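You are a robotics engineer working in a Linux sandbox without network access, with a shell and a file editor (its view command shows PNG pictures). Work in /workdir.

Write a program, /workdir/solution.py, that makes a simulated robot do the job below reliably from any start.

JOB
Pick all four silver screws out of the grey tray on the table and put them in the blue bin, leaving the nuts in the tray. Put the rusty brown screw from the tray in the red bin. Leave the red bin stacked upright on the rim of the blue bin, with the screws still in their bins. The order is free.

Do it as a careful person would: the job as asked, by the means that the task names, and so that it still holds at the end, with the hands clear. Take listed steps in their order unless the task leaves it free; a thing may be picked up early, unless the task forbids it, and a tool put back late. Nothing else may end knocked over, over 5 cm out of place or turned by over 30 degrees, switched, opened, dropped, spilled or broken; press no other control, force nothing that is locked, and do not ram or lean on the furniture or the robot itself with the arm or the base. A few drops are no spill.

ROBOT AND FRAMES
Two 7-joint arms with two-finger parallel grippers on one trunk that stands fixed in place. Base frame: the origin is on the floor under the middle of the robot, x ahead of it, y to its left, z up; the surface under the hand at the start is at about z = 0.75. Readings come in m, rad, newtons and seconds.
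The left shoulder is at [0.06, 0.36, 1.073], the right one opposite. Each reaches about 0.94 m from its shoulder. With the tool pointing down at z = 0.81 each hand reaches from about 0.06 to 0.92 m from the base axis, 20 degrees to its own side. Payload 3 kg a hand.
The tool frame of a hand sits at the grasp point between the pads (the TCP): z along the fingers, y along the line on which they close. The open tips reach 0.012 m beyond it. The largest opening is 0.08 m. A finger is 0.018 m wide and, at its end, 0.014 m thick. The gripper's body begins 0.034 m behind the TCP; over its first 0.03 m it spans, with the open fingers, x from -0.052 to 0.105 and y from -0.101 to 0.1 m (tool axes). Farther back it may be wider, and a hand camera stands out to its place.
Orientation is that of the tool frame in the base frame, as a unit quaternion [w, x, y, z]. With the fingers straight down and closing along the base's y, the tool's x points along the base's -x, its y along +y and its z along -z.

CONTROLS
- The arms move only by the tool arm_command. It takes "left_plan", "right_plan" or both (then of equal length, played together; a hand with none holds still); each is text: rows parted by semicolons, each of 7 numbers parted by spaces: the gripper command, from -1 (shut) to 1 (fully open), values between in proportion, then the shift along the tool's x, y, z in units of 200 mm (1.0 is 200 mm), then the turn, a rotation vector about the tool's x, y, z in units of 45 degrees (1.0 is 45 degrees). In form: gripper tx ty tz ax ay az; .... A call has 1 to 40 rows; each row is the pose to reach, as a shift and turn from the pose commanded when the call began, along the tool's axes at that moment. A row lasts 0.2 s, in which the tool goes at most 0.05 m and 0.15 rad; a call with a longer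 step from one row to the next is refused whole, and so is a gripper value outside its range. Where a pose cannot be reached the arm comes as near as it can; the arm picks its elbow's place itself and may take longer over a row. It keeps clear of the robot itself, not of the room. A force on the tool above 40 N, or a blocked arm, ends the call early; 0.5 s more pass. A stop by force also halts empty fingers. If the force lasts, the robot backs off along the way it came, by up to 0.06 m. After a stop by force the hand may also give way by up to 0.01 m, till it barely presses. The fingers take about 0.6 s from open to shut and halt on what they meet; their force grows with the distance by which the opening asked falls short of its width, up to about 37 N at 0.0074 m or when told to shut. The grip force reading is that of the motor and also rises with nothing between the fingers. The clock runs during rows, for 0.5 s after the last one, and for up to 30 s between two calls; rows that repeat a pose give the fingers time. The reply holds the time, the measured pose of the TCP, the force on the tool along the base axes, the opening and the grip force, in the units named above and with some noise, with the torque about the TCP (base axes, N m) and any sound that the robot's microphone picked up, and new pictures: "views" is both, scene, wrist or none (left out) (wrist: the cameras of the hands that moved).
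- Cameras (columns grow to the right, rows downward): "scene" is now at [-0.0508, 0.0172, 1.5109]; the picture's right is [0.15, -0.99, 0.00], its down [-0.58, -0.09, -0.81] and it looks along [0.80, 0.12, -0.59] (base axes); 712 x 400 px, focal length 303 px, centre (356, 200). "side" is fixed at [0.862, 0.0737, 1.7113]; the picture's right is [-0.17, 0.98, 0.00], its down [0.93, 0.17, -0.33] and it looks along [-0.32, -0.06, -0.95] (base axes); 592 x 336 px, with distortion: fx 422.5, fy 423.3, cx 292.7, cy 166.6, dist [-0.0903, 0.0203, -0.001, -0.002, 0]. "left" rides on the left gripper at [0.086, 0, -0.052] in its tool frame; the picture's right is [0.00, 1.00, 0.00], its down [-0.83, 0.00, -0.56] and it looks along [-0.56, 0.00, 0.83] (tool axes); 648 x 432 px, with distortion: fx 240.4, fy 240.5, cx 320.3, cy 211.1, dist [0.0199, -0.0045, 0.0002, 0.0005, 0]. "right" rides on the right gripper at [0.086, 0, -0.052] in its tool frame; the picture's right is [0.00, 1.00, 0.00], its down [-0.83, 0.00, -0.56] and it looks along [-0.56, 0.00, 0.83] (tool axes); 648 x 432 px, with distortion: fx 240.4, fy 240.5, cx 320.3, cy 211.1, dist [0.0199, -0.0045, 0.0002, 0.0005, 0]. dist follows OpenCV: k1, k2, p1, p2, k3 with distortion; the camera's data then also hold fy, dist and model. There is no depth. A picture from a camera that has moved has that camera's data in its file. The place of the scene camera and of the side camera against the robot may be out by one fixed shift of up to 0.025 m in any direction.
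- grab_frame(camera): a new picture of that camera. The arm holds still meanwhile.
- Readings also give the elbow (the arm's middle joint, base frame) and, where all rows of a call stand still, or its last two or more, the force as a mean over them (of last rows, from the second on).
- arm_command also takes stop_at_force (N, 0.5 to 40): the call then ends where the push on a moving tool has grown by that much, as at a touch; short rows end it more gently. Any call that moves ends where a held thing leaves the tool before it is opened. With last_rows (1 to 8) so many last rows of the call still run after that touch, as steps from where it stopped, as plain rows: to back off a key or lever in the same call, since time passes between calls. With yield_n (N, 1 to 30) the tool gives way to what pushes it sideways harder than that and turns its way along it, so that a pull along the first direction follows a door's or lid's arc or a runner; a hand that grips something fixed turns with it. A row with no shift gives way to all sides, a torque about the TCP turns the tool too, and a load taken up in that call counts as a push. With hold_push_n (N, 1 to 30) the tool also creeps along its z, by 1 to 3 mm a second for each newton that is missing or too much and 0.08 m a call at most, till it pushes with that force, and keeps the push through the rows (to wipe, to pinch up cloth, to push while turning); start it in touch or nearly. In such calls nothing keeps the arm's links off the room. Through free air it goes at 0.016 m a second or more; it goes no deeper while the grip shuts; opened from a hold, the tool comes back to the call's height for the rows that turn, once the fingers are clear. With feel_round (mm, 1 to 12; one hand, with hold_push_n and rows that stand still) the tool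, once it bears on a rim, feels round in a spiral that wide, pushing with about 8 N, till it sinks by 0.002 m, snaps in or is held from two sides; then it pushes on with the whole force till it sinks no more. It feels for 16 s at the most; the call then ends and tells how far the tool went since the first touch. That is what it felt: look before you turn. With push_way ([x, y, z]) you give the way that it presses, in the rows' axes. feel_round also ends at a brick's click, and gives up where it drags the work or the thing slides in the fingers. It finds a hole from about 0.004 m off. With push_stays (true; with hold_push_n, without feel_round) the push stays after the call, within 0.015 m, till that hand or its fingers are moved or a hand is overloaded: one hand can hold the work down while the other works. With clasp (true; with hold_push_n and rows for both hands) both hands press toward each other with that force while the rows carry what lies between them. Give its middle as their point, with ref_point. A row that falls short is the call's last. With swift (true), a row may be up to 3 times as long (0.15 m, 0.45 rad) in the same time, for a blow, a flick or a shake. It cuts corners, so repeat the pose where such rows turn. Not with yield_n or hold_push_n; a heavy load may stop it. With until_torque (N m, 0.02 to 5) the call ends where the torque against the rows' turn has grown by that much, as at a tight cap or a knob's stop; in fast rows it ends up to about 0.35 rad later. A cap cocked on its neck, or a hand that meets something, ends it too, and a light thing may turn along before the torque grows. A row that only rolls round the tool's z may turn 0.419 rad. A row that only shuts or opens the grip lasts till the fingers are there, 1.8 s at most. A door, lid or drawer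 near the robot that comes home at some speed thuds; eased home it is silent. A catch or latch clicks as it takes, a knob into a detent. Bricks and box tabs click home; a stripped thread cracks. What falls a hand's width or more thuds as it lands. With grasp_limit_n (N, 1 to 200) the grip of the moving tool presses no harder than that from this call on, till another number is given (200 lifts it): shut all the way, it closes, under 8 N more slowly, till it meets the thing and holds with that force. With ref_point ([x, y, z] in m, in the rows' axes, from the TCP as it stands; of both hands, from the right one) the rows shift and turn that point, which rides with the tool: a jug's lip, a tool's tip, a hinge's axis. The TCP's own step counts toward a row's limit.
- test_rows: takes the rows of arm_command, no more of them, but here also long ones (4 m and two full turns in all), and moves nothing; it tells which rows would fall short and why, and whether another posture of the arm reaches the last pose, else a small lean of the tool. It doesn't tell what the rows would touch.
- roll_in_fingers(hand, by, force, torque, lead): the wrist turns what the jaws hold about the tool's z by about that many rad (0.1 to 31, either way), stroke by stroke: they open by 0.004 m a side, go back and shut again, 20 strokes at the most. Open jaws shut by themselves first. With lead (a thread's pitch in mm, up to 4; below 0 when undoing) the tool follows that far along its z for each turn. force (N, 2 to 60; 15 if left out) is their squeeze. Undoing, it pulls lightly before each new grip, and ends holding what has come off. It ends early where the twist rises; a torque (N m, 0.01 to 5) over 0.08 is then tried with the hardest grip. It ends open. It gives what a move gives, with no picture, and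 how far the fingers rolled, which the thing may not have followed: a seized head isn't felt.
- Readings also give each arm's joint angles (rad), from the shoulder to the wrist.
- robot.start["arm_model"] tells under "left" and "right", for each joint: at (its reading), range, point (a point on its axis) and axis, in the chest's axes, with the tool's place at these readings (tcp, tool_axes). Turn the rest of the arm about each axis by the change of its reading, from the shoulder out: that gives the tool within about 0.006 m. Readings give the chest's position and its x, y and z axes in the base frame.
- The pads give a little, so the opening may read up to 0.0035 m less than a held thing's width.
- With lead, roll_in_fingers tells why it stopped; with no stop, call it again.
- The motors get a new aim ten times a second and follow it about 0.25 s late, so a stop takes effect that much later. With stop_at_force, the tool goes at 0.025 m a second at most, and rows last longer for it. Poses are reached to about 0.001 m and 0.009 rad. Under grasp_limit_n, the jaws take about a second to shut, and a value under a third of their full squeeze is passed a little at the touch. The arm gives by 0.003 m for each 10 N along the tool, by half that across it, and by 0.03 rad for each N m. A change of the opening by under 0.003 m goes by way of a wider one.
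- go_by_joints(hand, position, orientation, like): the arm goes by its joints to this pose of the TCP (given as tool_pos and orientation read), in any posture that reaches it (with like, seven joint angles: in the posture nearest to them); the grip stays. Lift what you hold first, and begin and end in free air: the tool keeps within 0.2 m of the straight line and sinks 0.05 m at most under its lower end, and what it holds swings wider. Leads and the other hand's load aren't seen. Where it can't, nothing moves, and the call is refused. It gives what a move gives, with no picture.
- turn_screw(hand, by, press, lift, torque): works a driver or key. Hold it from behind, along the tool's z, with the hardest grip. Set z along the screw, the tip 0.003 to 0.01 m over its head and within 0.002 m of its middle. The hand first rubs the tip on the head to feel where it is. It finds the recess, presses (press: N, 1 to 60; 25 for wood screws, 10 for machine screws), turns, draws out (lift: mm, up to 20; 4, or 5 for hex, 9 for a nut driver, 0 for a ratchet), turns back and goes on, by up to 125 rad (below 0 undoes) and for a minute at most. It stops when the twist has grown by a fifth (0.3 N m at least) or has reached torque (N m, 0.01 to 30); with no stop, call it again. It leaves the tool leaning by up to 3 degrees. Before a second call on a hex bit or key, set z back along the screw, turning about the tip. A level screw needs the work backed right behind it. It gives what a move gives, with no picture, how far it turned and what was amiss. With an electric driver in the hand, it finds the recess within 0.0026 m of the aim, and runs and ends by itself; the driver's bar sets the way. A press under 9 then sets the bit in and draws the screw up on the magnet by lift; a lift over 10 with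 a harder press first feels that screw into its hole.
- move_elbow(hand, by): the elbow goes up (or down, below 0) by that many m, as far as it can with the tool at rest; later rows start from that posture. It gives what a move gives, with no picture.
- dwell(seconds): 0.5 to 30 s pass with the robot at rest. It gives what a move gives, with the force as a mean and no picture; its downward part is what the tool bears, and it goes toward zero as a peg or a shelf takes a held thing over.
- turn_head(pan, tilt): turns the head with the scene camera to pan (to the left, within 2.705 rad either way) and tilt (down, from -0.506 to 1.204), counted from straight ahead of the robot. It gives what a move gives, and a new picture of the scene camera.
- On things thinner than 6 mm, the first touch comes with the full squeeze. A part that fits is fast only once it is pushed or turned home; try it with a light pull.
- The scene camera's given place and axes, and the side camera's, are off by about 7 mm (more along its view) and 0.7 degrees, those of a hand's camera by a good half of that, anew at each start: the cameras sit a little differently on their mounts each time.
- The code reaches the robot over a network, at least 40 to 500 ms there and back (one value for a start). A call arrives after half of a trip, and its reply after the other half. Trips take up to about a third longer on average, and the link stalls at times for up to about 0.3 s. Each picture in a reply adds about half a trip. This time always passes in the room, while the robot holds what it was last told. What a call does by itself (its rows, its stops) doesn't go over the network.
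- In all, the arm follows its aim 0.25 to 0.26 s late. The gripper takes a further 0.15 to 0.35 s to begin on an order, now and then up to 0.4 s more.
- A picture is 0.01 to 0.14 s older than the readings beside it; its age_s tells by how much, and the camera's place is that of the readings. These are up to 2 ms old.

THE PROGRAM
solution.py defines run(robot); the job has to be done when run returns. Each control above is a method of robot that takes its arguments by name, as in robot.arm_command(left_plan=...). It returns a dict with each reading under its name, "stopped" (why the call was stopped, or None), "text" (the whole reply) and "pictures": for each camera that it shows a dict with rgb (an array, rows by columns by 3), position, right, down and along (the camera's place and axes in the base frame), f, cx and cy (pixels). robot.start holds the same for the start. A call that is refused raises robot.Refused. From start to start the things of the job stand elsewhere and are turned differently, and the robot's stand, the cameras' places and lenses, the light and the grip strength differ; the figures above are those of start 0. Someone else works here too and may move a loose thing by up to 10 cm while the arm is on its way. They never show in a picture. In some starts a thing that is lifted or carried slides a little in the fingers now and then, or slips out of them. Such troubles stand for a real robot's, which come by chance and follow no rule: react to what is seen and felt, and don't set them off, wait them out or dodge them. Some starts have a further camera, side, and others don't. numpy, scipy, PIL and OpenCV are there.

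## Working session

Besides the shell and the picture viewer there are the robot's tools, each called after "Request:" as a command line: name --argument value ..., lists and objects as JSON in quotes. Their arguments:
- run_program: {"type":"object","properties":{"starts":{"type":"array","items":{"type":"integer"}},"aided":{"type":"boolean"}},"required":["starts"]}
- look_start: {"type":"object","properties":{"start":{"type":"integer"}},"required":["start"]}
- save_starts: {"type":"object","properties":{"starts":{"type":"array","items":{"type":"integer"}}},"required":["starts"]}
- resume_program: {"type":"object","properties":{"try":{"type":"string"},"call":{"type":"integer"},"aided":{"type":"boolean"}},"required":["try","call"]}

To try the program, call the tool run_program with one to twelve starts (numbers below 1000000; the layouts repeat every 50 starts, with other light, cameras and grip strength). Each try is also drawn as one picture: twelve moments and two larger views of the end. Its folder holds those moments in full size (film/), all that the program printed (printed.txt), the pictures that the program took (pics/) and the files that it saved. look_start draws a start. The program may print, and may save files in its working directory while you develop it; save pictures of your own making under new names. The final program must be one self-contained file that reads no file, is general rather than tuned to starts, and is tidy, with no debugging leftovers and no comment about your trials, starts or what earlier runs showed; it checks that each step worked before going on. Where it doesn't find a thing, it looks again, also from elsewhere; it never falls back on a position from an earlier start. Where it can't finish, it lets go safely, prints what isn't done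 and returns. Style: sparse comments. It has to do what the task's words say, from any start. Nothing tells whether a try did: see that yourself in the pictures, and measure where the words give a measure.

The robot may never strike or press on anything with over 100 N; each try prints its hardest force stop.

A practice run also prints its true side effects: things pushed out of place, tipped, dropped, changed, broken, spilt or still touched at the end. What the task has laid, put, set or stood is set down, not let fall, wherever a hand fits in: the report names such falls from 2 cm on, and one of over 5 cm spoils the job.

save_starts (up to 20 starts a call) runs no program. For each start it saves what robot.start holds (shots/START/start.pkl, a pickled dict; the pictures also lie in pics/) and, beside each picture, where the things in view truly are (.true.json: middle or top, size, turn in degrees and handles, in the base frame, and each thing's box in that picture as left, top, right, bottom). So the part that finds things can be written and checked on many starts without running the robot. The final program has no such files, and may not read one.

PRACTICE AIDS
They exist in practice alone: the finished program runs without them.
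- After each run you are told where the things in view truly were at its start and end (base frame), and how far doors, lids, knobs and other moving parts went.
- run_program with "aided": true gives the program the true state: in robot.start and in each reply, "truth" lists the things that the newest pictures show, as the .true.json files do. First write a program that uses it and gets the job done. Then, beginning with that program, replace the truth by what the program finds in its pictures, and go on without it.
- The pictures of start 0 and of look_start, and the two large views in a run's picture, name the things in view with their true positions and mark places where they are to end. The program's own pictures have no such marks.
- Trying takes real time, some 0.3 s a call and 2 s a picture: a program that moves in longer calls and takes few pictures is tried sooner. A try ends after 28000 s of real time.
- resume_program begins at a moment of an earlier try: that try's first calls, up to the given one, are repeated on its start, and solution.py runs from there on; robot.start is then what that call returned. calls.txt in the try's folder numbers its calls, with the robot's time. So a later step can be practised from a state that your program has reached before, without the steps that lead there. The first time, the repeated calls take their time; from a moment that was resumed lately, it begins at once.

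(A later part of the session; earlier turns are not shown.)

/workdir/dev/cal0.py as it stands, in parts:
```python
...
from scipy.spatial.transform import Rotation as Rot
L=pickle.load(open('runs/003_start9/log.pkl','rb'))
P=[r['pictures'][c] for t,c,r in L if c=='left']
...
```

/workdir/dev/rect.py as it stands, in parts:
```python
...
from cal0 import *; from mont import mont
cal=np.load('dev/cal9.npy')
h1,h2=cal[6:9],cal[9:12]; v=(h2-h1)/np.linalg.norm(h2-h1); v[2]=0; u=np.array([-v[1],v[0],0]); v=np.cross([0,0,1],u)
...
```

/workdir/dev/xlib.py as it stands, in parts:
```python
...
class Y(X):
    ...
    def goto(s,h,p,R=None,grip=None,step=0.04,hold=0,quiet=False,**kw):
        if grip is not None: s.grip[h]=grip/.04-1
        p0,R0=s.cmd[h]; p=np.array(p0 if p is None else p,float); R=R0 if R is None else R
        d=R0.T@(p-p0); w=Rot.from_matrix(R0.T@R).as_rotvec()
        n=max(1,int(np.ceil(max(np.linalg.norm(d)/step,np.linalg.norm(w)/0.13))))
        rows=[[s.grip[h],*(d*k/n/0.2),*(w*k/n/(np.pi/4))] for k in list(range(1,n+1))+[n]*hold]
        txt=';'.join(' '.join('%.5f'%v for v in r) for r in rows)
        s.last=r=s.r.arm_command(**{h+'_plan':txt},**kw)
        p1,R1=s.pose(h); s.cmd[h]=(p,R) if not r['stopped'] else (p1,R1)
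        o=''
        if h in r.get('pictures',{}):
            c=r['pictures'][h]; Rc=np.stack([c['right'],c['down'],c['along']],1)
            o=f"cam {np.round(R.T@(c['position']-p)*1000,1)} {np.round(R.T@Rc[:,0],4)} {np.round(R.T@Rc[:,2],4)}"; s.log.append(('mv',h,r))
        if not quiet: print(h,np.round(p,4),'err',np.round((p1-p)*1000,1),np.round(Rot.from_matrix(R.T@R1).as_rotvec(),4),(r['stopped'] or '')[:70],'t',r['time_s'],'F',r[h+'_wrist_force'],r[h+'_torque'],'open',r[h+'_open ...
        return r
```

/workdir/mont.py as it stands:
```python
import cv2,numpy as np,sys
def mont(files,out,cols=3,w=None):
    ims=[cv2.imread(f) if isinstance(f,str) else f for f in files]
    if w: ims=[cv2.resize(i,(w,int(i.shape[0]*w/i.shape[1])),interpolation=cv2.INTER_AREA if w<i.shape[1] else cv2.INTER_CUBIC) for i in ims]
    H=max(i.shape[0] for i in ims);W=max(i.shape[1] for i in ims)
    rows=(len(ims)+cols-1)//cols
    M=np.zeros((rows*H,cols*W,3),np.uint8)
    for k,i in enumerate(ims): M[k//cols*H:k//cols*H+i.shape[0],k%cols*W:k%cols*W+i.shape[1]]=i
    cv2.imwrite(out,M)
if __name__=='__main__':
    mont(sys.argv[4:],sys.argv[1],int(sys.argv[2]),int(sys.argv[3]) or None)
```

Request:
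run_program --starts '[9]' --aided true

```text
start 9: the program ran to its end; ended at 134 s after 95 calls; force stops 0; side effects: none; picture: runs/006_start9/film.png
truly, at the start (base frame, m): button head screw middle [0.506, 0.01, 0.826], turned -90.0 degrees; blue parts bin middle [0.472, 0.333, 0.787], turned -89.0 degrees; button head screw middle [0.494, -0.11, 0.819], turned -90.0 degrees; button head screw middle [0.566, -0.11, 0.826], turned -90.0 degrees; button head screw middle [0.614, -0.11, 0.819], turned -90.0 degrees; rusty screw middle [0.494, -0.05, 0.819], turned -90.0 degrees; red parts bin middle [0.235, 0.038, 0.787], turned -174.0 degrees; blue bin's stacking rim top [0.473, 0.333, 0.819], turned -89.0 degrees; hex nut middle [0.591, -0.037, 0.817], turned -71.0 degrees; hex nut middle [0.582, -0.018, 0.817], turned -105.0 degrees; hex nut middle [0.608, -0.035, 0.817], turned -48.0 degrees; grey tray middle [0.556, -0.05, 0.809], turned -90.0 degrees; hex nut middle [0.613, -0.024, 0.817], turned -85.0 degrees; foam insert middle [0.556, -0.05, 0.784], turned -90.0 degrees; hex nut middle [0.604, 0.007, 0.817], turned -62.0 degrees; hex nut middle [0.633, -0.009, 0.82], turned -139.0 degrees
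truly, at the end (base frame, m): button head screw middle [0.506, 0.01, 0.826], turned -90.0 degrees; blue parts bin middle [0.472, 0.333, 0.787], turned -89.0 degrees; button head screw middle [0.494, -0.11, 0.819], turned -90.0 degrees; button head screw middle [0.566, -0.11, 0.826], turned -90.0 degrees; button head screw middle [0.614, -0.11, 0.819], turned -90.0 degrees; rusty screw middle [0.494, -0.05, 0.819], turned -90.0 degrees; red parts bin middle [0.474, 0.333, 0.859], turned -89.0 degrees; blue bin's stacking rim top [0.474, 0.333, 0.819], turned -89.0 degrees; scale power key middle [0.472, -0.549, 0.784], slid to -0.0 (shut 0.0, open 0.002); scale tare key middle [0.472, -0.585, 0.784], slid to -0.0 (shut 0.0, open 0.002); pick-up magnet middle [0.58, 0.56, 0.783], turned -90.0 degrees; counting scale middle [0.57, -0.62, 0.782], turned -90.0 degrees; scale part dial middle [0.481, -0.692, 0.793], turned to -45.0 degrees (shut -45.0, open 45.0); hex nut middle [0.611, 0.022, 0.817], turned -39.0 degrees; gauge lifting knob middle [0.5, -0.815, 0.919], slid to -0.0 (shut 0.0, open 0.025); hex nut middle [0.604, 0.007, 0.817], turned -62.0 degrees
truly, parts that move: scale power key slides from 0 (shut) to 2 (open) mm: -0 at the start, -0 to -0 on the way, -0 at the end; scale tare key slides from 0 (shut) to 2 (open) mm: -0 at the start, -0 to -0 on the way, -0 at the end; scale part dial turns from -45 (shut) to 45 (open) degrees: -45 at the start, -45 to -45 on the way, -45 at the end; gauge lifting knob slides from 0 (shut) to 25 (open) mm: -0 at the start, -0 to -0 on the way, -0 at the end
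0.    -0.004 -0.001] True [1.0, 0.5, 0.2] [-0.03, -0.03, -0.01]
TRY 3 0 got [ 2.5  0.  69.9] [-0.    -0.004 -0.001] True [0.4, 0.6, 0.3] [-0.03, 0.05, 0.0]
    [('blue ', [0.472, 0.333, 0.787], 0, -89.0), ('red p', [0.469, 0.333, 0.857], 0, -89.0)]
TRY -2 0.7 got [-2.7  0.6 69.8] [-0.    -0.004 -0.001] True [-0.1, 0.2, 0.7] [-0.04, 0.04, -0.04]
TRY -2 -0.7 got [-1.4 -1.1 75.4] [-0.002 -0.004 -0.001] True [-0.5, -0.1, -0.3] [0.01, 0.02, -0.01]
TRY -2 1.4 got [-2.2  1.6 75.6] [-0.    -0.004 -0.001] True [-1.1, -0.6, -0.1] [-0.04, 0.01, -0.01]
TRY -2 -1.4 got [-1.9 -1.6 75.2] [-0.002 -0.004 -0.001] True [0.4, 0.7, 0.4] [0.05, 0.03, 0.02]
TRY -2 2.1 got [-1.9  2.2 75.4] [-0.    -0.004 -0.001] True [0.7, 0.4, 0.2] [0.0, 0.0, 0.0]
TRY -2 -2.1 got [-1.9 -2.2 75. ] [-0.002 -0.004 -0.001] True [0.0, 0.3, 0.3] [0.03, 0.03, 0.02]
TRY -2 0 got [-2.2 -0.6 75.3] [-0.    -0.002 -0.001] True [-0.4, -0.3, -0.9] [-0.03, -0.02, -0.02]
    [('blue ', [0.472, 0.333, 0.787], 0, -89.0), ('red p', [0.474, 0.334, 0.862], 0, -89.0)]
left [0.4867 0.2898 0.868 ] err [-0.   0.8  7.9] [-0.      0.002   0.0008] stopped in row 1 (left hand): the force on the tool changed by as much t 118.9 F [-1.0, 0.3, -0.2] [-0.01, 0.0, 0.01] open 0.0081 25.0  
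    [('blue ', [0.472, 0.333, 0.787], 0, -89.0), ('red p', [0.474, 0.334, 0.862], 0, -89.0)]
left [0.4867 0.2906 0.8759] err [ 0.1 -0.1  0. ] [-0.     0.002 -0.   ]  t 121.4 F [0.5, 1.0, 0.5] [0.03, -0.02, 0.01] open 0.0301 0.0  
    [('blue ', [0.472, 0.333, 0.787], 0, -89.0), ('red p', [0.474, 0.333, 0.859], 4, -89.0)]
left [0.4847 0.2898 1.001 ] err [ 1.   0.  -0.6] [ 0.002  -0.004   0.0008]  t 123.6 F [0.9, 0.8, -1.0] [0.02, -0.01, -0.02] open 0.0301 0.2  
    [('blue ', [0.472, 0.333, 0.787], 0, -89.0), ('red p', [0.474, 0.333, 0.859], 4, -89.0)]
left [0.4793 0.3326 0.9851] err [-0.5 -0.4  0.2] [ 0.0007  0.0006 -0.0039]  t 125.6 F [0.5, -0.5, 0.2] [0.03, 0.0, -0.01] open 0.0301 0.1  
    [('blue ', [0.472, 0.333, 0.787], 0, -89.0), ('red p', [0.474, 0.333, 0.859], 4, -89.0)]
left [0.4721 0.3832 0.9755] err [ 0.4 -0.5 -0.4] [-0.0013 -0.002   0.0029]  t 129.5 F [-0.2, -0.8, -0.6] [0.03, -0.01, -0.01] open 0.0301 0.1  
    [('blue ', [0.472, 0.333, 0.787], 0, -89.0), ('red p', [0.474, 0.333, 0.859], 4, -89.0)]
left [0.4005 0.3326 0.9648] err [-0.5  0.2 -0.2] [ 0.0014 -0.0011 -0.0042]  t 133.4 F [-0.6, 0.6, -0.3] [-0.04, -0.03, -0.02] open 0.0301 0.1  
    [('blue ', [0.472, 0.333, 0.787], 0, -89.0), ('red p', [0.474, 0.333, 0.859], 4, -89.0)]
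```

```bash
cd /workdir; cat runs/006_start9/printed.txt | cut -c1-220; python3 mont.py v/b.png 4 480 $(ls runs/006_start9/pics/*left.png | tail -n +2)
```

```text
right [ 0.45 -0.45  1.1 ] err [-0.5 -0.9  0.4] [-0.004  0.     0.   ]  t 2.3 F [-0.2, -1.0, -0.1] [0.0, 0.05, -0.02] open 0.0801 0.2  
left [0.4  0.15 0.95] err [-0.1 -0.4  0.8] [-0.0013 -0.0015  0.0028]  t 5.7 F [0.1, 0.4, 0.3] [-0.07, -0.01, -0.01] open 0.0349 0.0  
left [0.2357 0.0309 0.9451] err [-0.6 -0.3  1.7] [-0.0009  0.0037  0.0012]  t 7.7 F [0.4, -0.4, -0.3] [0.0, -0.01, 0.04] open 0.0349 0.1  
    [('blue ', [0.472, 0.333, 0.787], 0, -89.0), ('red p', [0.235, 0.038, 0.787], 0, -174.0)]
left [0.2593 0.052  0.9423] err [-0.7 -0.8  0.4] [-0.0018  0.003   0.001 ]  t 11.0 F [0.4, -0.5, -0.4] [0.0, -0.01, 0.02] open 0.0349 0.1  
    [('blue ', [0.472, 0.333, 0.787], 0, -89.0), ('red p', [0.235, 0.038, 0.787], 0, -174.0)]
left [0.2107 0.052  0.9423] err [-0.4 -0.2  0.4] [ 0.0023 -0.0034 -0.0035]  t 15.7 F [-0.2, -0.1, 0.7] [0.02, 0.0, -0.02] open 0.0349 0.0  
    [('blue ', [0.472, 0.333, 0.787], 0, -89.0), ('red p', [0.235, 0.038, 0.787], 0, -174.0)]
left [0.1935 0.0216 0.881 ] err [-0.6 -0.1 -0.4] [-0.0001  0.0028  0.0015]  t 18.6 F [-0.4, 0.2, -0.5] [0.0, 0.0, -0.02] open 0.0349 0.1  
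left [0.1935 0.0216 0.801 ] err [ 0.5 -0.3  0.6] [-0.0001  0.0028 -0.0028]  t 22.7 F [0.1, 0.2, -0.3] [0.02, 0.0, -0.05] open 0.0349 0.0  
    [('blue ', [0.472, 0.333, 0.787], 0, -89.0), ('red p', [0.235, 0.038, 0.787], 0, -174.0)]
left [0.1935 0.0216 0.801 ] err [ 0.4 -0.2  0.5] [ 0.0015 -0.0013 -0.0028]  t 25.4 F [0.0, 0.0, 0.0] [0.01, 0.0, 0.0] open 0.0081 25.3  
    [('blue ', [0.472, 0.333, 0.787], 0, -89.0), ('red p', [0.236, 0.038, 0.788], 0, -174.0)]
left [0.1935 0.0216 0.931 ] err [-0.1  0.6  1.3] [ 0.0013  0.0015 -0.0028]  t 28.1 F [0.3, -0.2, 0.5] [0.01, 0.06, -0.01] open 0.0081 25.0  
    [('blue ', [0.472, 0.333, 0.787], 0, -89.0), ('red p', [0.235, 0.039, 0.918], 0, -174.0)]
left [0.4847 0.2898 0.931 ] err [-0.7 -0.5  0.3] [-0.      0.002   0.0008]  t 32.6 F [0.7, 0.3, -0.3] [-0.04, -0.03, -0.01] open 0.0081 24.9  
    [('blue ', [0.472, 0.333, 0.787], 0, -89.0), ('red p', [0.471, 0.333, 0.917], 0, -89.0)]
left [0.4847 0.2898 0.883 ] err [0.6 0.4 0.5] [-0.      0.002   0.0008]  t 35.1 F [-0.5, 0.6, 0.2] [-0.03, 0.01, 0.01] open 0.0081 25.2  
    [('blue ', [0.472, 0.333, 0.787], 0, -89.0), ('red p', [0.472, 0.334, 0.869], 0, -89.0)]
TRY 0 0 got [-0.8 -0.2 69.7] [-0.    -0.002 -0.001] True [0.7, -0.7, -0.8] [-0.01, 0.0, 0.02]
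    [('blue ', [0.472, 0.333, 0.787], 0, -89.0), ('red p', [0.473, 0.334, 0.857], 0, -89.0)]
TRY 0 0.7 got [-0.6  0.6 69.6] [-0.    -0.002 -0.001] True [-0.4, 0.4, 0.3] [0.01, -0.06, 0.03]
TRY 0 -0.7 got [-0.1 -0.6 75.2] [-0.002 -0.002 -0.001] True [-0.2, -0.3, 0.1] [-0.01, -0.02, 0.02]
TRY 0 1.4 got [ 0.1  1.3 75.5] [ 0.     0.    -0.001] True [0.0, -1.0, 0.2] [-0.01, -0.03, 0.0]
TRY 0 -1.4 got [-0.6 -1.5 75.5] [-0.002 -0.002 -0.001] True [1.2, 0.9, -0.2] [0.0, -0.01, 0.02]
TRY -1 0 got [-1.7  0.2 69.6] [-0.    -0.002 -0.001] True [0.1, 0.3, 0.0] [-0.02, 0.01, 0.0]
TRY -2 0 got [-2.2 -0.1 69.6] [-0.    -0.002 -0.001] True [0.8, 0.3, -0.5] [-0.01, -0.01, 0.01]
    [('blue ', [0.472, 0.333, 0.787], 0, -89.0), ('red p', [0.474, 0.333, 0.857], 0, -89.0)]
TRY -3 0 got [-4.  -0.2 75.5] [ 0.     0.    -0.001] True [0.0, 1.4, 0.3] [-0.03, -0.04, 0.02]
TRY -4 0 got [-4.1  0.4 75.6] [-0.    -0.002 -0.001] True [-0.4, 0.9, -1.2] [-0.03, -0.04, -0.01]
TRY -5 0 got [-5.4 -0.1 75.1] [-0.    -0.002 -0.001] True [-0.1, 0.9, 1.0] [0.01, -0.05, 0.01]
TRY 1 0 got [ 0.6 -0.1 70. ] [-0.002 -0.004 -0.001] True [-0.3, -0.5, -0.2] [0.04, 0.02, 0.0]
TRY 2 0 got [ 1.5  0.2 70.1] [-0.    -0.004 -0.001] True [1.0, 0.5, 0.2] [-0.03, -0.03, -0.01]
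TRY 3 0 got [ 2.5  0.  69.9] [-0.    -0.004 -0.001] True [0.4, 0.6, 0.3] [-0.03, 0.05, 0.0]
    [('blue ', [0.472, 0.333, 0.787], 0, -89.0), ('red p', [0.469, 0.333, 0.857], 0, -89.0)]
TRY -2 0.7 got [-2.7  0.6 69.8] [-0.    -0.004 -0.001] True [-0.1, 0.2, 0.7] [-0.04, 0.04, -0.04]
TRY -2 -0.7 got [-1.4 -1.1 75.4] [-0.002 -0.004 -0.001] True [-0.5, -0.1, -0.3] [0.01, 0.02, -0.01]
TRY -2 1.4 got [-2.2  1.6 75.6] [-0.    -0.004 -0.001] True [-1.1, -0.6, -0.1] [-0.04, 0.01, -0.01]
TRY -2 -1.4 got [-1.9 -1.6 75.2] [-0.002 -0.004 -0.001] True [0.4, 0.7, 0.4] [0.05, 0.03, 0.02]
TRY -2 2.1 got [-1.9  2.2 75.4] [-0.    -0.004 -0.001] True [0.7, 0.4, 0.2] [0.0, 0.0, 0.0]
TRY -2 -2.1 got [-1.9 -2.2 75. ] [-0.002 -0.004 -0.001] True [0.0, 0.3, 0.3] [0.03, 0.03, 0.02]
TRY -2 0 got [-2.2 -0.6 75.3] [-0.    -0.002 -0.001] True [-0.4, -0.3, -0.9] [-0.03, -0.02, -0.02]
    [('blue ', [0.472, 0.333, 0.787], 0, -89.0), ('red p', [0.474, 0.334, 0.862], 0, -89.0)]
left [0.4867 0.2898 0.868 ] err [-0.   0.8  7.9] [-0.      0.002   0.0008] stopped in row 1 (left hand): the force on the tool changed by as much t 118.9 F [-1.0, 0.3, -0.2] [-0.01, 0.0, 0.01] open 0.0081 25.0  
    [('blue ', [0.472, 0.333, 0.787], 0, -89.0), ('red p', [0.474, 0.334, 0.862], 0, -89.0)]
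left [0.4867 0.2906 0.8759] err [ 0.1 -0.1  0. ] [-0.     0.002 -0.   ]  t 121.4 F [0.5, 1.0, 0.5] [0.03, -0.02, 0.01] open 0.0301 0.0  
    [('blue ', [0.472, 0.333, 0.787], 0, -89.0), ('red p', [0.474, 0.333, 0.859], 4, -89.0)]
left [0.4847 0.2898 1.001 ] err [ 1.   0.  -0.6] [ 0.002  -0.004   0.0008]  t 123.6 F [0.9, 0.8, -1.0] [0.02, -0.01, -0.02] open 0.0301 0.2  
    [('blue ', [0.472, 0.333, 0.787], 0, -89.0), ('red p', [0.474, 0.333, 0.859], 4, -89.0)]
left [0.4793 0.3326 0.9851] err [-0.5 -0.4  0.2] [ 0.0007  0.0006 -0.0039]  t 125.6 F [0.5, -0.5, 0.2] [0.03, 0.0, -0.01] open 0.0301 0.1  
    [('blue ', [0.472, 0.333, 0.787], 0, -89.0), ('red p', [0.474, 0.333, 0.859], 4, -89.0)]
left [0.4721 0.3832 0.9755] err [ 0.4 -0.5 -0.4] [-0.0013 -0.002   0.0029]  t 129.5 F [-0.2, -0.8, -0.6] [0.03, -0.01, -0.01] open 0.0301 0.1  
    [('blue ', [0.472, 0.333, 0.787], 0, -89.0), ('red p', [0.474, 0.333, 0.859], 4, -89.0)]
left [0.4005 0.3326 0.9648] err [-0.5  0.2 -0.2] [ 0.0014 -0.0011 -0.0042]  t 133.4 F [-0.6, 0.6, -0.3] [-0.04, -0.03, -0.02] open 0.0301 0.1  
    [('blue ', [0.472, 0.333, 0.787], 0, -89.0), ('red p', [0.474, 0.333, 0.859], 4, -89.0)]
```

View /workdir/v/b.png

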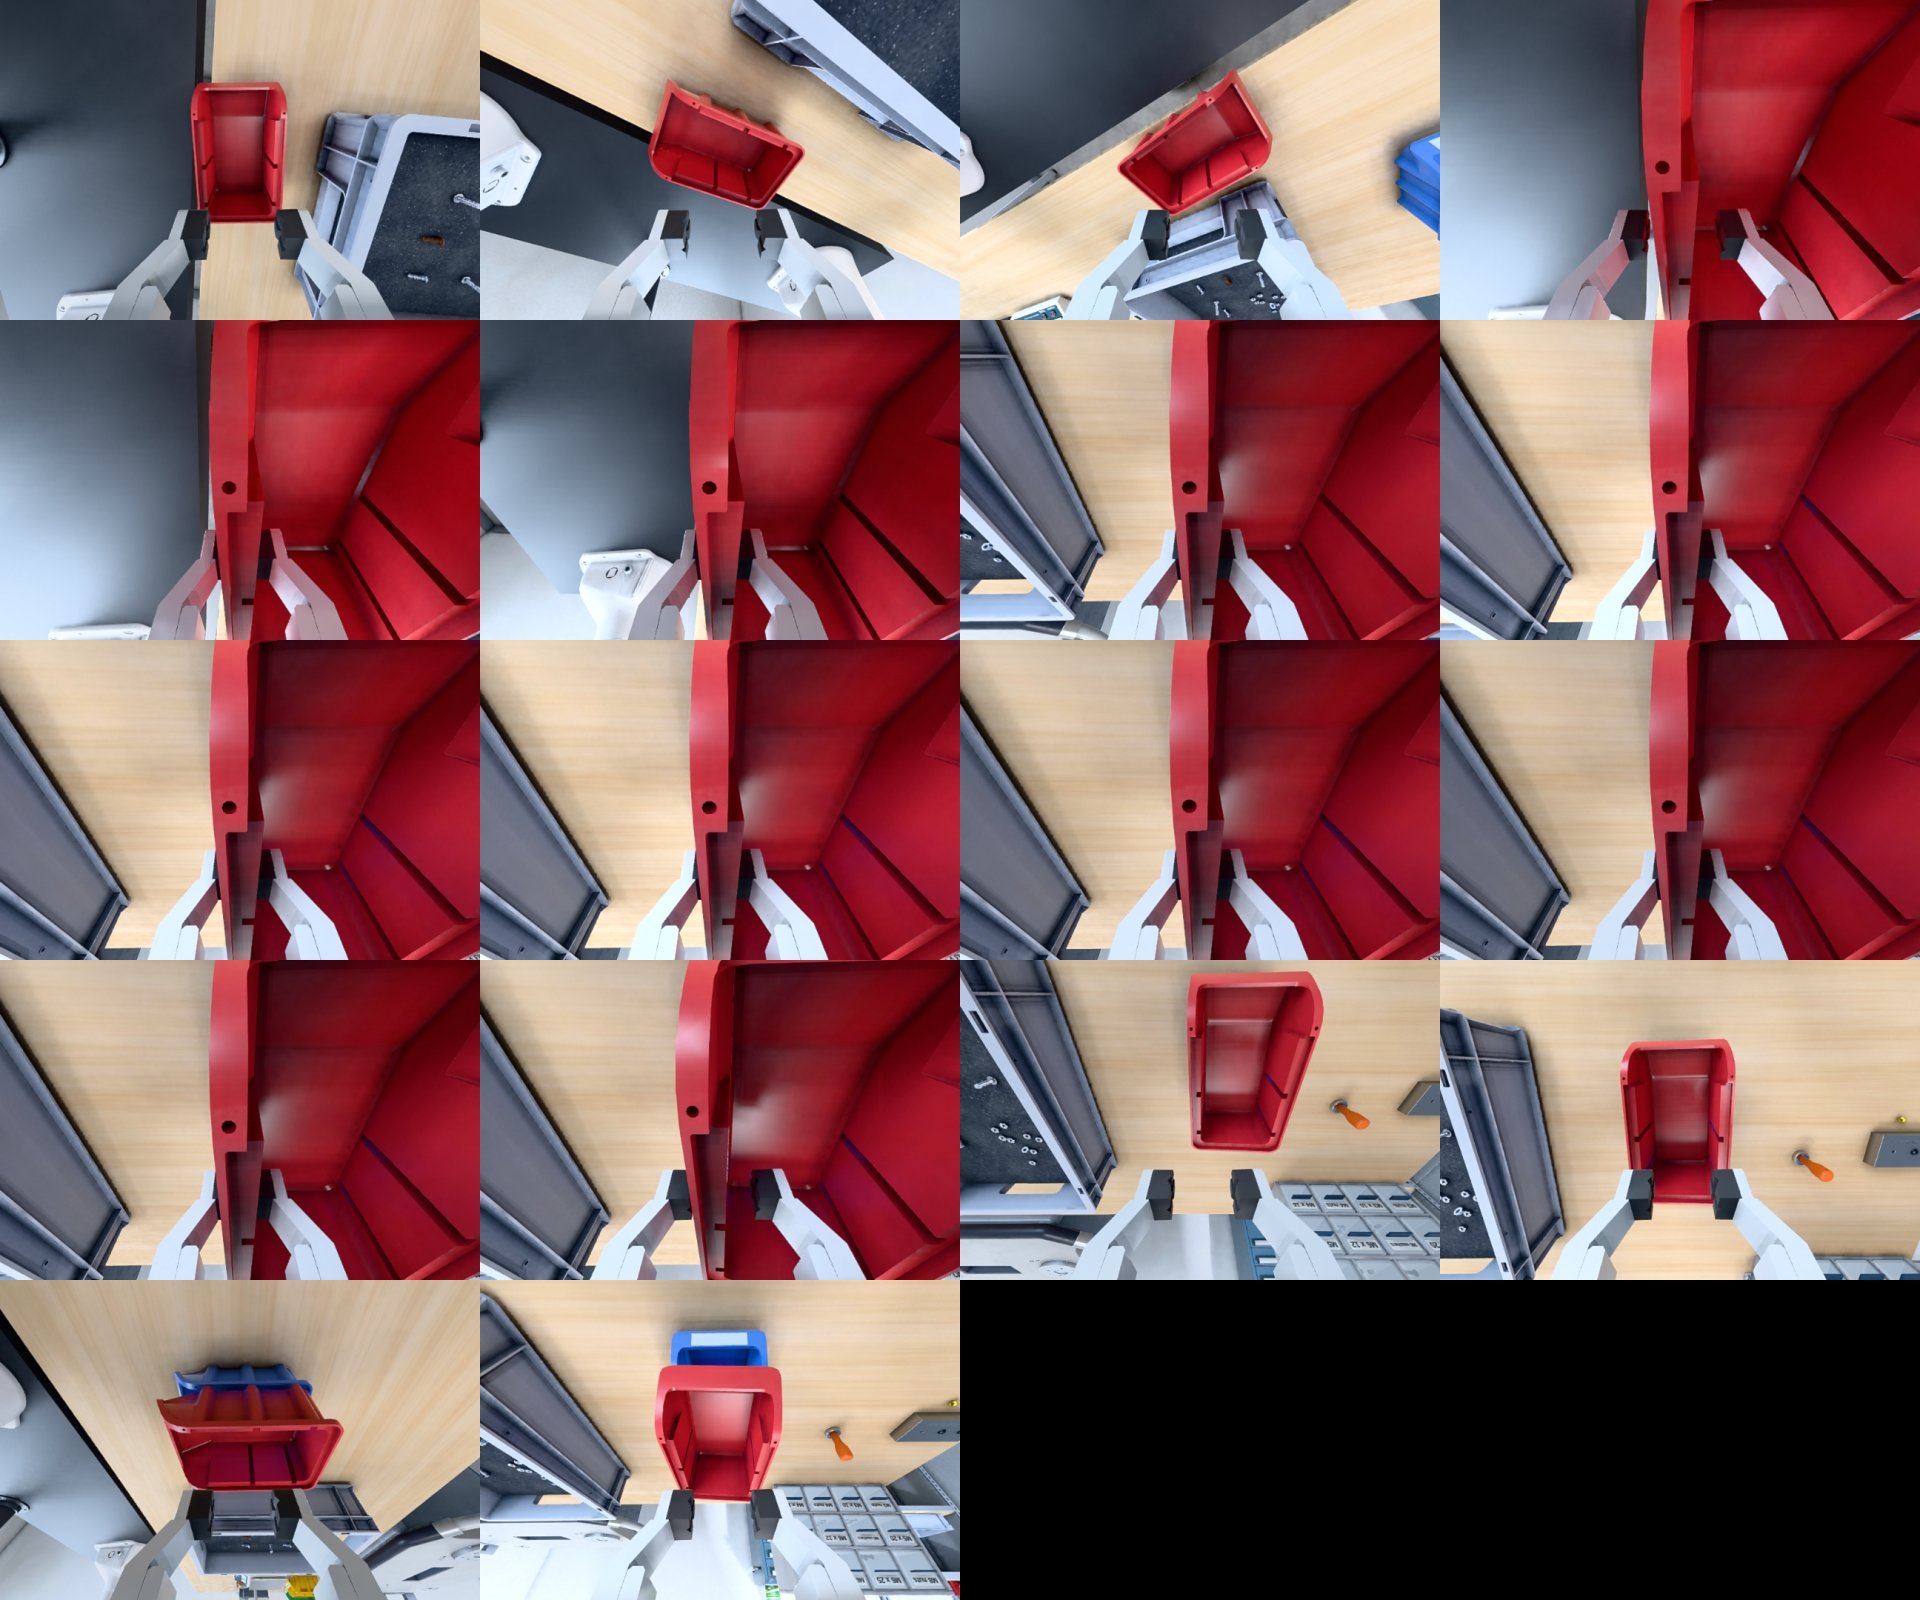

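```bash
cd /workdir; mkdir -p src; cat > src/a_head.py <<'E'
"""Sort the screws from the tray into the two bins and stack the red bin on the blue one."""
import itertools

import cv2
import numpy as np
from scipy.optimize import least_squares
from scipy.spatial.transform import Rotation

MM = 0.001
UP = np.array([0.0, 0.0, 1.0])
DOWN = np.diag([-1.0, 1.0, -1.0])
TABLE = 0.75
TALL = TABLE + 0.27

TRAY_OUTER = np.array([199, 149]) * MM
TRAY_INNER = np.array([183, 134]) * MM
TRAY_RIM = 117 * MM
FOAM = 64 * MM

# A bin's frame: x toward its low front, z up from the middle of its footprint.
BIN_FRONT = np.array([(48, 75), (55, 73), (60, 69), (65, 63), (70, 55), (75, 46), (83, 31)]) * MM
BIN_RIBS = np.array([-62, -12, 38]) * MM
BIN_RIM, BIN_LEDGE, BIN_FLOOR = 75 * MM, 69 * MM, 3 * MM
BIN_FOOT = 47.5 * MM


class Trouble(Exception):
    """A step did not work; the caller may try again."""


# ---------------------------------------------------------------- geometry

def turn(vector):
    return Rotation.from_rotvec(vector).as_matrix()


def yawed(angle):
    return turn(np.multiply.outer(angle, UP))


def wrap(angle):
    return (angle + np.pi) % (2 * np.pi) - np.pi


def norm(vector):
    return np.linalg.norm(vector, axis=-1)


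def grid(*axes):
    return np.array(list(itertools.product(*axes)), float)


class Pose:
    def __init__(self, p, R):
        self.p, self.R = np.array(p, float), np.array(R, float)

    def __matmul__(self, other):
        return Pose(self.apply(other.p), self.R @ other.R)

    def apply(self, points):
        return points @ self.R.T + self.p

    def local(self, points):
        return (points - self.p) @ self.R

    def inverse(self):
        return Pose(-self.R.T @ self.p, self.R.T)

    def shifted(self, shift):
        return Pose(self.p + shift, self.R)

    def nudged(self, step):
        """Shifted by step[:3] and turned by step[3:] in its own axes."""
        return self @ Pose(step[:3], turn(step[3:]))


def prism(outline, axis, low, high):
    return np.vstack([np.insert(np.array(outline, float), axis, end, axis=1) for end in (low, high)])


def bin_parts():
    """Convex pieces that together give a bin's outline."""
    arc = [(-74 - 11 * np.sin(a), 40 + 11 * np.cos(a)) for a in np.linspace(0, np.pi / 2, 5)]
    front = [tuple(p) for p in BIN_FRONT / MM]
    parts = [prism([(x, s * y) for x, y in arc + [(-70, 51)] for s in (1, -1)], 2, 68, 75),
             prism([(-78, 0), (45, 0), (79, 31), (74, 46), (-78, 46)], 1, -41, 41),
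             prism([(75, 46), (83, 31), (77, 31), (71, 46)], 1, -51, 51),
             prism([(-78, 0), (-70, 0), (-70, 68), (-78, 68)], 1, -38, 38)]
    for s in (1, -1):
        parts.append(prism([(-74, 68), (-74, 75), (48, 75), (48, 68)], 1, s * 44, s * 51))
        parts.append(prism([(-76, 0), (45, 0), (45, 68), (-76, 68)], 1, s * 39, s * 41))
        parts.append(prism(front[:-1] + [(76, 36), (40, 38), (40, 68)], 1, s * 44, s * 47))
        for a, b in zip(front[:-2], front[1:-1]):
            parts.append(prism([a, b, (b[0] - 4, b[1] - 4), (a[0] - 4, a[1] - 4)], 1, s * 44, s * 51))
        for x in BIN_RIBS / MM:
            rib = [(x - 9, 41), (x - 3.5, 47.5), (x + 3.5, 47.5), (x + 9, 41)]
            parts.append(prism([(a, s * b) for a, b in rib], 2, 0, 68))
    return [p * MM for p in parts]


BIN_PARTS = bin_parts()
# The foam shows where both its top and the tray's opening are in line of sight.
TRAY_PARTS = [grid((-TRAY_INNER[0], TRAY_INNER[0]), (-TRAY_INNER[1], TRAY_INNER[1]), [z])
              for z in (FOAM, TRAY_RIM)]
E
cat > src/b_vision.py <<'E'


# ---------------------------------------------------------------- pictures

class View:
    """A picture with its camera; `mount` is the camera's correction, shared between its views."""

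    def __init__(self, picture, mount, cover=()):
        self.rgb = picture["rgb"].astype(np.float32)
        self.given = Pose(picture["position"],
                          np.column_stack([picture[k] for k in ("right", "down", "along")]))
        self.mount = mount
        self.focal = np.array([picture["f"], picture.get("fy", picture["f"])])
        self.centre = np.array([picture["cx"], picture["cy"]])
        self.dist = np.array(picture.get("dist", np.zeros(5)), float)
        self.covered = self.draw(cover, margin=8)

    @property
    def pose(self):
        return self.given.nudged(self.mount)

    def project(self, points, mount=None):
        q = self.given.nudged(self.mount if mount is None else mount).local(points)
        x, y = np.moveaxis(np.clip(q[..., :2] / np.maximum(q[..., 2:], 1e-3), -2, 2), -1, 0)
        k1, k2, p1, p2, k3 = self.dist
        r2 = x * x + y * y
        gain = 1 + r2 * (k1 + r2 * (k2 + r2 * k3))
        bent = np.stack([x * gain + 2 * p1 * x * y + p2 * (r2 + 2 * x * x),
                         y * gain + 2 * p2 * x * y + p1 * (r2 + 2 * y * y)], -1)
        return bent * self.focal + self.centre

    def on_level(self, pixels, z):
        flat = ((np.array(pixels, float) - self.centre) / self.focal).reshape(-1, 1, 2)
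        flat = cv2.undistortPoints(flat, np.eye(3), self.dist).reshape(-1, 2)
        pose = self.pose
        rays = np.column_stack([flat, np.ones(len(flat))]) @ pose.R.T
        return pose.p + rays * ((z - pose.p[2]) / np.minimum(rays[:, 2:], -1e-3))

    def draw(self, parts, margin=0):
        mask = np.zeros(self.rgb.shape[:2], np.uint8)
        for part in parts:
            hull = cv2.convexHull(np.round(self.project(part) * 16).astype(np.int32))
            cv2.fillConvexPoly(mask, hull, 1, shift=4)
        return cv2.dilate(mask, disc(margin)) > 0

    def warmth(self):
        r, g, b = np.moveaxis(cv2.GaussianBlur(self.rgb, (0, 0), 1.0), -1, 0)
        return (r - b) / (r + 10), (g - b) / np.maximum(r - b, 1)

    def wood(self):
        warmth, yellowness = self.warmth()
        woody = (yellowness > 0.3) & (yellowness < 1.1) & (warmth > 0.1) & ~self.covered
        if woody.mean() < 0.08:
            return np.zeros_like(woody)
        usual = np.median(warmth[woody])
        return woody & (warmth > 0.6 * usual) & (warmth < usual + 0.3)


def disc(radius):
    return cv2.getStructuringElement(cv2.MORPH_ELLIPSE, (2 * radius + 1, 2 * radius + 1))


def sample(image, pixels, outside=0.0):
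    flat = np.asarray(pixels, np.float32).reshape(-1, 2)
    padded = np.resize(flat, (len(flat) // 1024 + 1, 1024, 2))
    values = cv2.remap(image.astype(np.float32), padded, None, cv2.INTER_LINEAR,
                       borderMode=cv2.BORDER_CONSTANT, borderValue=outside)
    return values.ravel()[:len(flat)].reshape(np.shape(pixels)[:-1])


def blobs(mask, least):
    count, labels, stats, _ = cv2.connectedComponentsWithStats(mask.astype(np.uint8))
    order = 1 + np.argsort(-stats[1:, cv2.CC_STAT_AREA])
    return [labels == k for k in order if stats[k, cv2.CC_STAT_AREA] >= least]


def centroid(mask):
    return np.argwhere(mask).mean(axis=0)[::-1]


def on_bench(point):
    return 0.1 < point[0] < 1.1 and abs(point[1]) < 0.8


class Box:
    """A container whose pose is found by laying its outline on edges in the pictures."""

    FLAT, FREE = [0, 1, 5], [0, 1, 2, 3, 4, 5]

    def __init__(self, name, parts):
        self.name, self.parts, self.pose = name, parts, None

    def placed(self, pose=None):
        return [(pose or self.pose).apply(part) for part in self.parts]

    def outline(self, view, pose):
        """Points of the model on its outline, with their outward normals in the picture."""
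        points, normals = [], []
        for part in self.parts:
            pixels = view.project(pose.apply(part))
            ring = cv2.convexHull(pixels.astype(np.float32), returnPoints=False).ravel()
            for i, j in zip(ring, np.roll(ring, -1)):
                side = pixels[j] - pixels[i]
                count = min(int(norm(side) / 3), 60)
                if count:
                    share = (np.arange(count) + 0.5) / count
                    points.append(part[i] + np.outer(share, part[j] - part[i]))
                    normals.append(np.tile([side[1], -side[0]] / norm(side), (count, 1)))
        if not points:
            return np.zeros((0, 3)), np.zeros((0, 2))
        points, normals = np.vstack(points), np.vstack(normals)
        pixels = view.project(pose.apply(points))
        shape = self.shape(view, pose)
        keep = (sample(shape, pixels + 2.2 * normals) < 0.3) & (sample(shape, pixels - 2 * normals) > 0.7)
        keep &= sample(view.covered, pixels + 3 * normals, 1) + sample(view.covered, pixels - 3 * normals, 1) == 0
        return points[keep], normals[keep]

    def edges(self, view, pose, reach):
        """Outline points, normals, the edge found for each, and the share of the outline that has one."""
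        points, normals = self.outline(view, pose)
        if len(points) < 12:
            return points[:0], normals[:0], normals[:0], 0.0
        tone, mask = self.colour(view)
        pixels = view.project(pose.apply(points))
        steps = np.arange(-reach - 2, reach + 2.1, 0.5)
        line = pixels[:, None] + steps[:, None] * normals[:, None]
        profile, inside = sample(tone, line), sample(mask, line)
        fall = profile[:, :-2] - profile[:, 2:]
        leaves = np.pad(inside[:, :-10] - inside[:, 10:], ((0, 0), (4, 4)), "edge") > 0.5
        score = (fall * leaves)[:, 3:-3]
        peak = score.argmax(axis=1) + 3
        window = peak[:, None] + np.arange(-3, 4)
        weight = np.take_along_axis(fall, window, axis=1)
        weight = np.maximum(weight - 0.4 * weight[:, 3:4], 1e-6)
        offset = (weight * steps[1:-1][window]).sum(axis=1) / weight.sum(axis=1)
        good = score.max(axis=1) > 5
        share = np.mean(good & (np.abs(offset) < 1.5))
        return points[good], normals[good], (pixels + offset[:, None] * normals)[good], share

    def refine(self, views, pose, reaches=(12, 6, 3, 3), free=FLAT, calibrate=False):
        """Best pose near the given one and the share of the outline it explains.

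        With `calibrate`, the mount of the camera that took the views is corrected as well."""
        share = 0.0
        for reach in reaches:
            found = [(view, *self.edges(view, pose, reach)) for view in views]
            if sum(len(f[1]) for f in found) < 12:
                return pose, 0.0
            share = np.mean([f[4] for f in found])
            count = len(free)

            def stepped(x, start=pose):
                step = np.zeros(6)
                step[free] = x[:count]
                return start.nudged(step)

            def misfit(x):
                moved, mount = stepped(x), x[count + 1:] if calibrate else None
                gaps = [((view.project(moved.apply(points), mount) - seen) * normals).sum(axis=1) + x[count]
                        for view, points, normals, seen, _ in found]
                prior = [x[:count] * 10, [x[count] * 3]]
                if calibrate:
                    prior.append(mount * np.repeat([100, 100], 3))
                return np.concatenate(gaps + prior)

            x = np.concatenate([np.zeros(count + 1), views[0].mount if calibrate else []])
            x = least_squares(misfit, x, loss="soft_l1", f_scale=reach / 8, x_scale="jac", max_nfev=12).x
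            pose = stepped(x)
            if calibrate:
                views[0].mount[:] = x[count + 1:]
        return pose, share


class Bin(Box):
    def __init__(self, name):
        super().__init__(name + " bin", BIN_PARTS)
        self.hue = name

    def colour(self, view):
        r, g, b = np.moveaxis(view.rgb, -1, 0)
        if self.hue == "red":
            return r - g, (r - g > 0.36 * r + 4) & (g - b < 0.22 * (r - b)) & (r - b > 25)
        return b - r, (b - r > 0.25 * b + 10) & (b - g > 0.4 * (b - r)) & (b - g > 25)

    def shape(self, view, pose):
        return view.draw(self.placed(pose))

    def guesses(self, view, level=TABLE):
        """Poses whose outline covers a patch of the bin's colour, best first."""
        mask = cv2.morphologyEx(self.colour(view)[1].astype(np.uint8), cv2.MORPH_CLOSE, disc(2))
        ranked = []
        for blob in blobs(mask, 150)[:4]:
            middle = view.on_level(centroid(blob), level + 0.045)[0]
            if not on_bench(middle):
                continue
            for yaw in np.radians(np.arange(0, 360, 10)):
                pose = Pose([*middle[:2], level], yawed(yaw))
                for _ in range(2):
                    shape = self.shape(view, pose) & ~view.covered
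                    if shape.any():
                        pose = pose.shifted(middle - view.on_level(centroid(shape), level + 0.045)[0])
                shape = self.shape(view, pose) & ~view.covered
                ranked.append(((shape & blob).sum() / (shape | blob).sum(), pose))
        ranked.sort(key=lambda item: -item[0])
        best = []
        for overlap, pose in ranked:
            if overlap > 0.5 and all(np.trace(pose.R.T @ other.R) < 2.5 for other in best):
                best.append(pose)
        return best[:3]


class Tray(Box):
    def __init__(self):
        super().__init__("tray", TRAY_PARTS)

    def colour(self, view):
        grey = cv2.medianBlur(view.rgb.max(axis=2), 3)
        bright = np.percentile(grey, 75)
        return -grey, grey < 0.42 * bright

    def shape(self, view, pose):
        floor, mouth = self.placed(pose)
        return view.draw([floor]) & view.draw([mouth])

    def guesses(self, view):
        mask = cv2.morphologyEx(self.colour(view)[1].astype(np.uint8), cv2.MORPH_OPEN, disc(4))
        best = []
        for blob in blobs(mask & ~view.covered, 600)[:6]:
            spots = view.on_level(np.argwhere(blob)[::7, ::-1], TABLE + FOAM)[:, :2]
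            middle, size, angle = cv2.minAreaRect(spots.astype(np.float32))
            if on_bench(middle) and 0.15 < min(size) and max(size) < 0.45:
                best += [Pose([*middle, TABLE], yawed(np.radians(angle + a))) for a in (0, 90)]
        return best
E
cat > dev/t_bin.py <<'E'
import sys,pickle,time; sys.path[:0]=['.','dev']
exec(open('src/a_head.py').read()+open('src/b_vision.py').read())
from mont import mont
def overlay(v,b,pose,s=3,pad=25):
    pts,n=b.outline(v,pose); px=v.project(pose.apply(pts))
    p2,n2,seen,sh=b.edges(v,pose,3)
    x0,y0=np.maximum(px.min(0)-pad,0).astype(int); x1,y1=(px.max(0)+pad).astype(int)
    im=cv2.resize(v.rgb[y0:y1,x0:x1,::-1].astype(np.uint8),None,fx=s,fy=s,interpolation=cv2.INTER_CUBIC)
    for q in px: cv2.circle(im,tuple(np.round((q-[x0,y0]+.5)*s-.5).astype(int)),1,(0,255,0),-1)
    gap=((seen-v.project(pose.apply(p2)))*n2).sum(1)
    for q,nn,g in zip(v.project(pose.apply(p2)),n2,gap):
        cv2.line(im,tuple(np.round((q-[x0,y0]+.5)*s-.5).astype(int)),tuple(np.round((q+nn*g*5-[x0,y0]+.5)*s-.5).astype(int)),(0,0,0),1)
    return im
def yaw(p): return np.degrees(wrap(np.arctan2(p.R[1,0],p.R[0,0])+np.pi/2))
if __name__=='__main__':
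    L=pickle.load(open('runs/003_start9/log.pkl','rb')); m=np.zeros(6)
    V=[View(r['pictures'][c],m) for t,c,r in L if c=='left']
    b=Bin('blue'); t=time.time()
    for v in V[:3]:
        print([(np.round(p.p,4),round(yaw(p),1),round(s,2)) for p,s in (b.refine([v],g) for g in b.guesses(v))],time.time()-t)
    g=b.guesses(V[0])[0]
    p,s=b.refine(V,g,calibrate=True); print(p.p,yaw(p),s,np.round(m,4),time.time()-t); print(np.load('dev/cal9.npy')[:6].round(4))
    mont([overlay(v,b,p,2.4,12) for v in V],'v/a.png',3)
    for sub in ([0,4,9],[1,3,8],[0,3,8],[2,3,8],[1,4,7],[0,6,1],[0,1],[3,8]):
        m[:]=0; p,s=b.refine([V[i] for i in sub],g,calibrate=True); print(sub,p.p.round(4),yaw(p).round(2),round(s,2),np.round(m,4))
E
python3 dev/t_bin.py
```

```text
[(array([0.469 , 0.3347, 0.75  ]), np.float64(-88.8), np.float64(0.0)), (array([0.49  , 0.3351, 0.75  ]), np.float64(91.1), np.float64(0.0)), (array([0.483 , 0.3422, 0.75  ]), np.float64(143.3), np.float64(0.04))] 0.3825225830078125
[(array([0.4729, 0.3345, 0.75  ]), np.float64(-89.2), np.float64(0.4)), (array([0.4733, 0.3345, 0.75  ]), np.float64(90.9), np.float64(0.4)), (array([0.4575, 0.3156, 0.75  ]), np.float64(22.3), np.float64(0.02))] 1.289726972579956
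[(array([0.4592, 0.3341, 0.75  ]), np.float64(-89.2), np.float64(0.53)), (array([0.4893, 0.3345, 0.75  ]), np.float64(90.8), np.float64(0.43)), (array([0.4579, 0.3391, 0.75  ]), np.float64(163.2), np.float64(0.1))] 1.8352694511413574
[0.47121604 0.33237138 0.75      ] -89.33413448493273 0.7328925597678385 [-0.0026  0.0044  0.0078  0.004   0.0037  0.0093] 2.8275372982025146
[-0.0034  0.0046  0.006   0.0062  0.0082  0.0068]
[0, 4, 9] [0.4715 0.3324 0.75  ] -89.56 0.79 [-0.0035  0.0049  0.0069  0.0066  0.007   0.013 ]
[1, 3, 8] [0.471  0.3319 0.75  ] -88.9 0.7 [-0.0039  0.0047  0.0077  0.0055  0.0078  0.0034]
[0, 3, 8] [0.4712 0.3319 0.75  ] -89.33 0.56 [-0.0032  0.0044  0.0093  0.0046  0.0037  0.0104]
[2, 3, 8] [0.4709 0.3321 0.75  ] -89.96 0.67 [-0.001   0.0047  0.0088  0.0055 -0.0053  0.0174]
[1, 4, 7] [0.4701 0.3317 0.75  ] -89.25 0.68 [-0.0033  0.0074  0.0082  0.0158  0.0029  0.0047]
[0, 6, 1] [0.4716 0.3325 0.75  ] -88.95 0.63 [-0.0035  0.0039  0.0071  0.0022  0.0082  0.002 ]
[0, 1] [0.4758 0.3373 0.75  ] -88.9 0.0 [ 0.0008 -0.0057 -0.0096 -0.0469  0.0093  0.    ]
[3, 8] [0.4709 0.3322 0.75  ] -88.86 0.64 [-0.0023  0.0043  0.0091  0.004   0.0029  0.0019]
```

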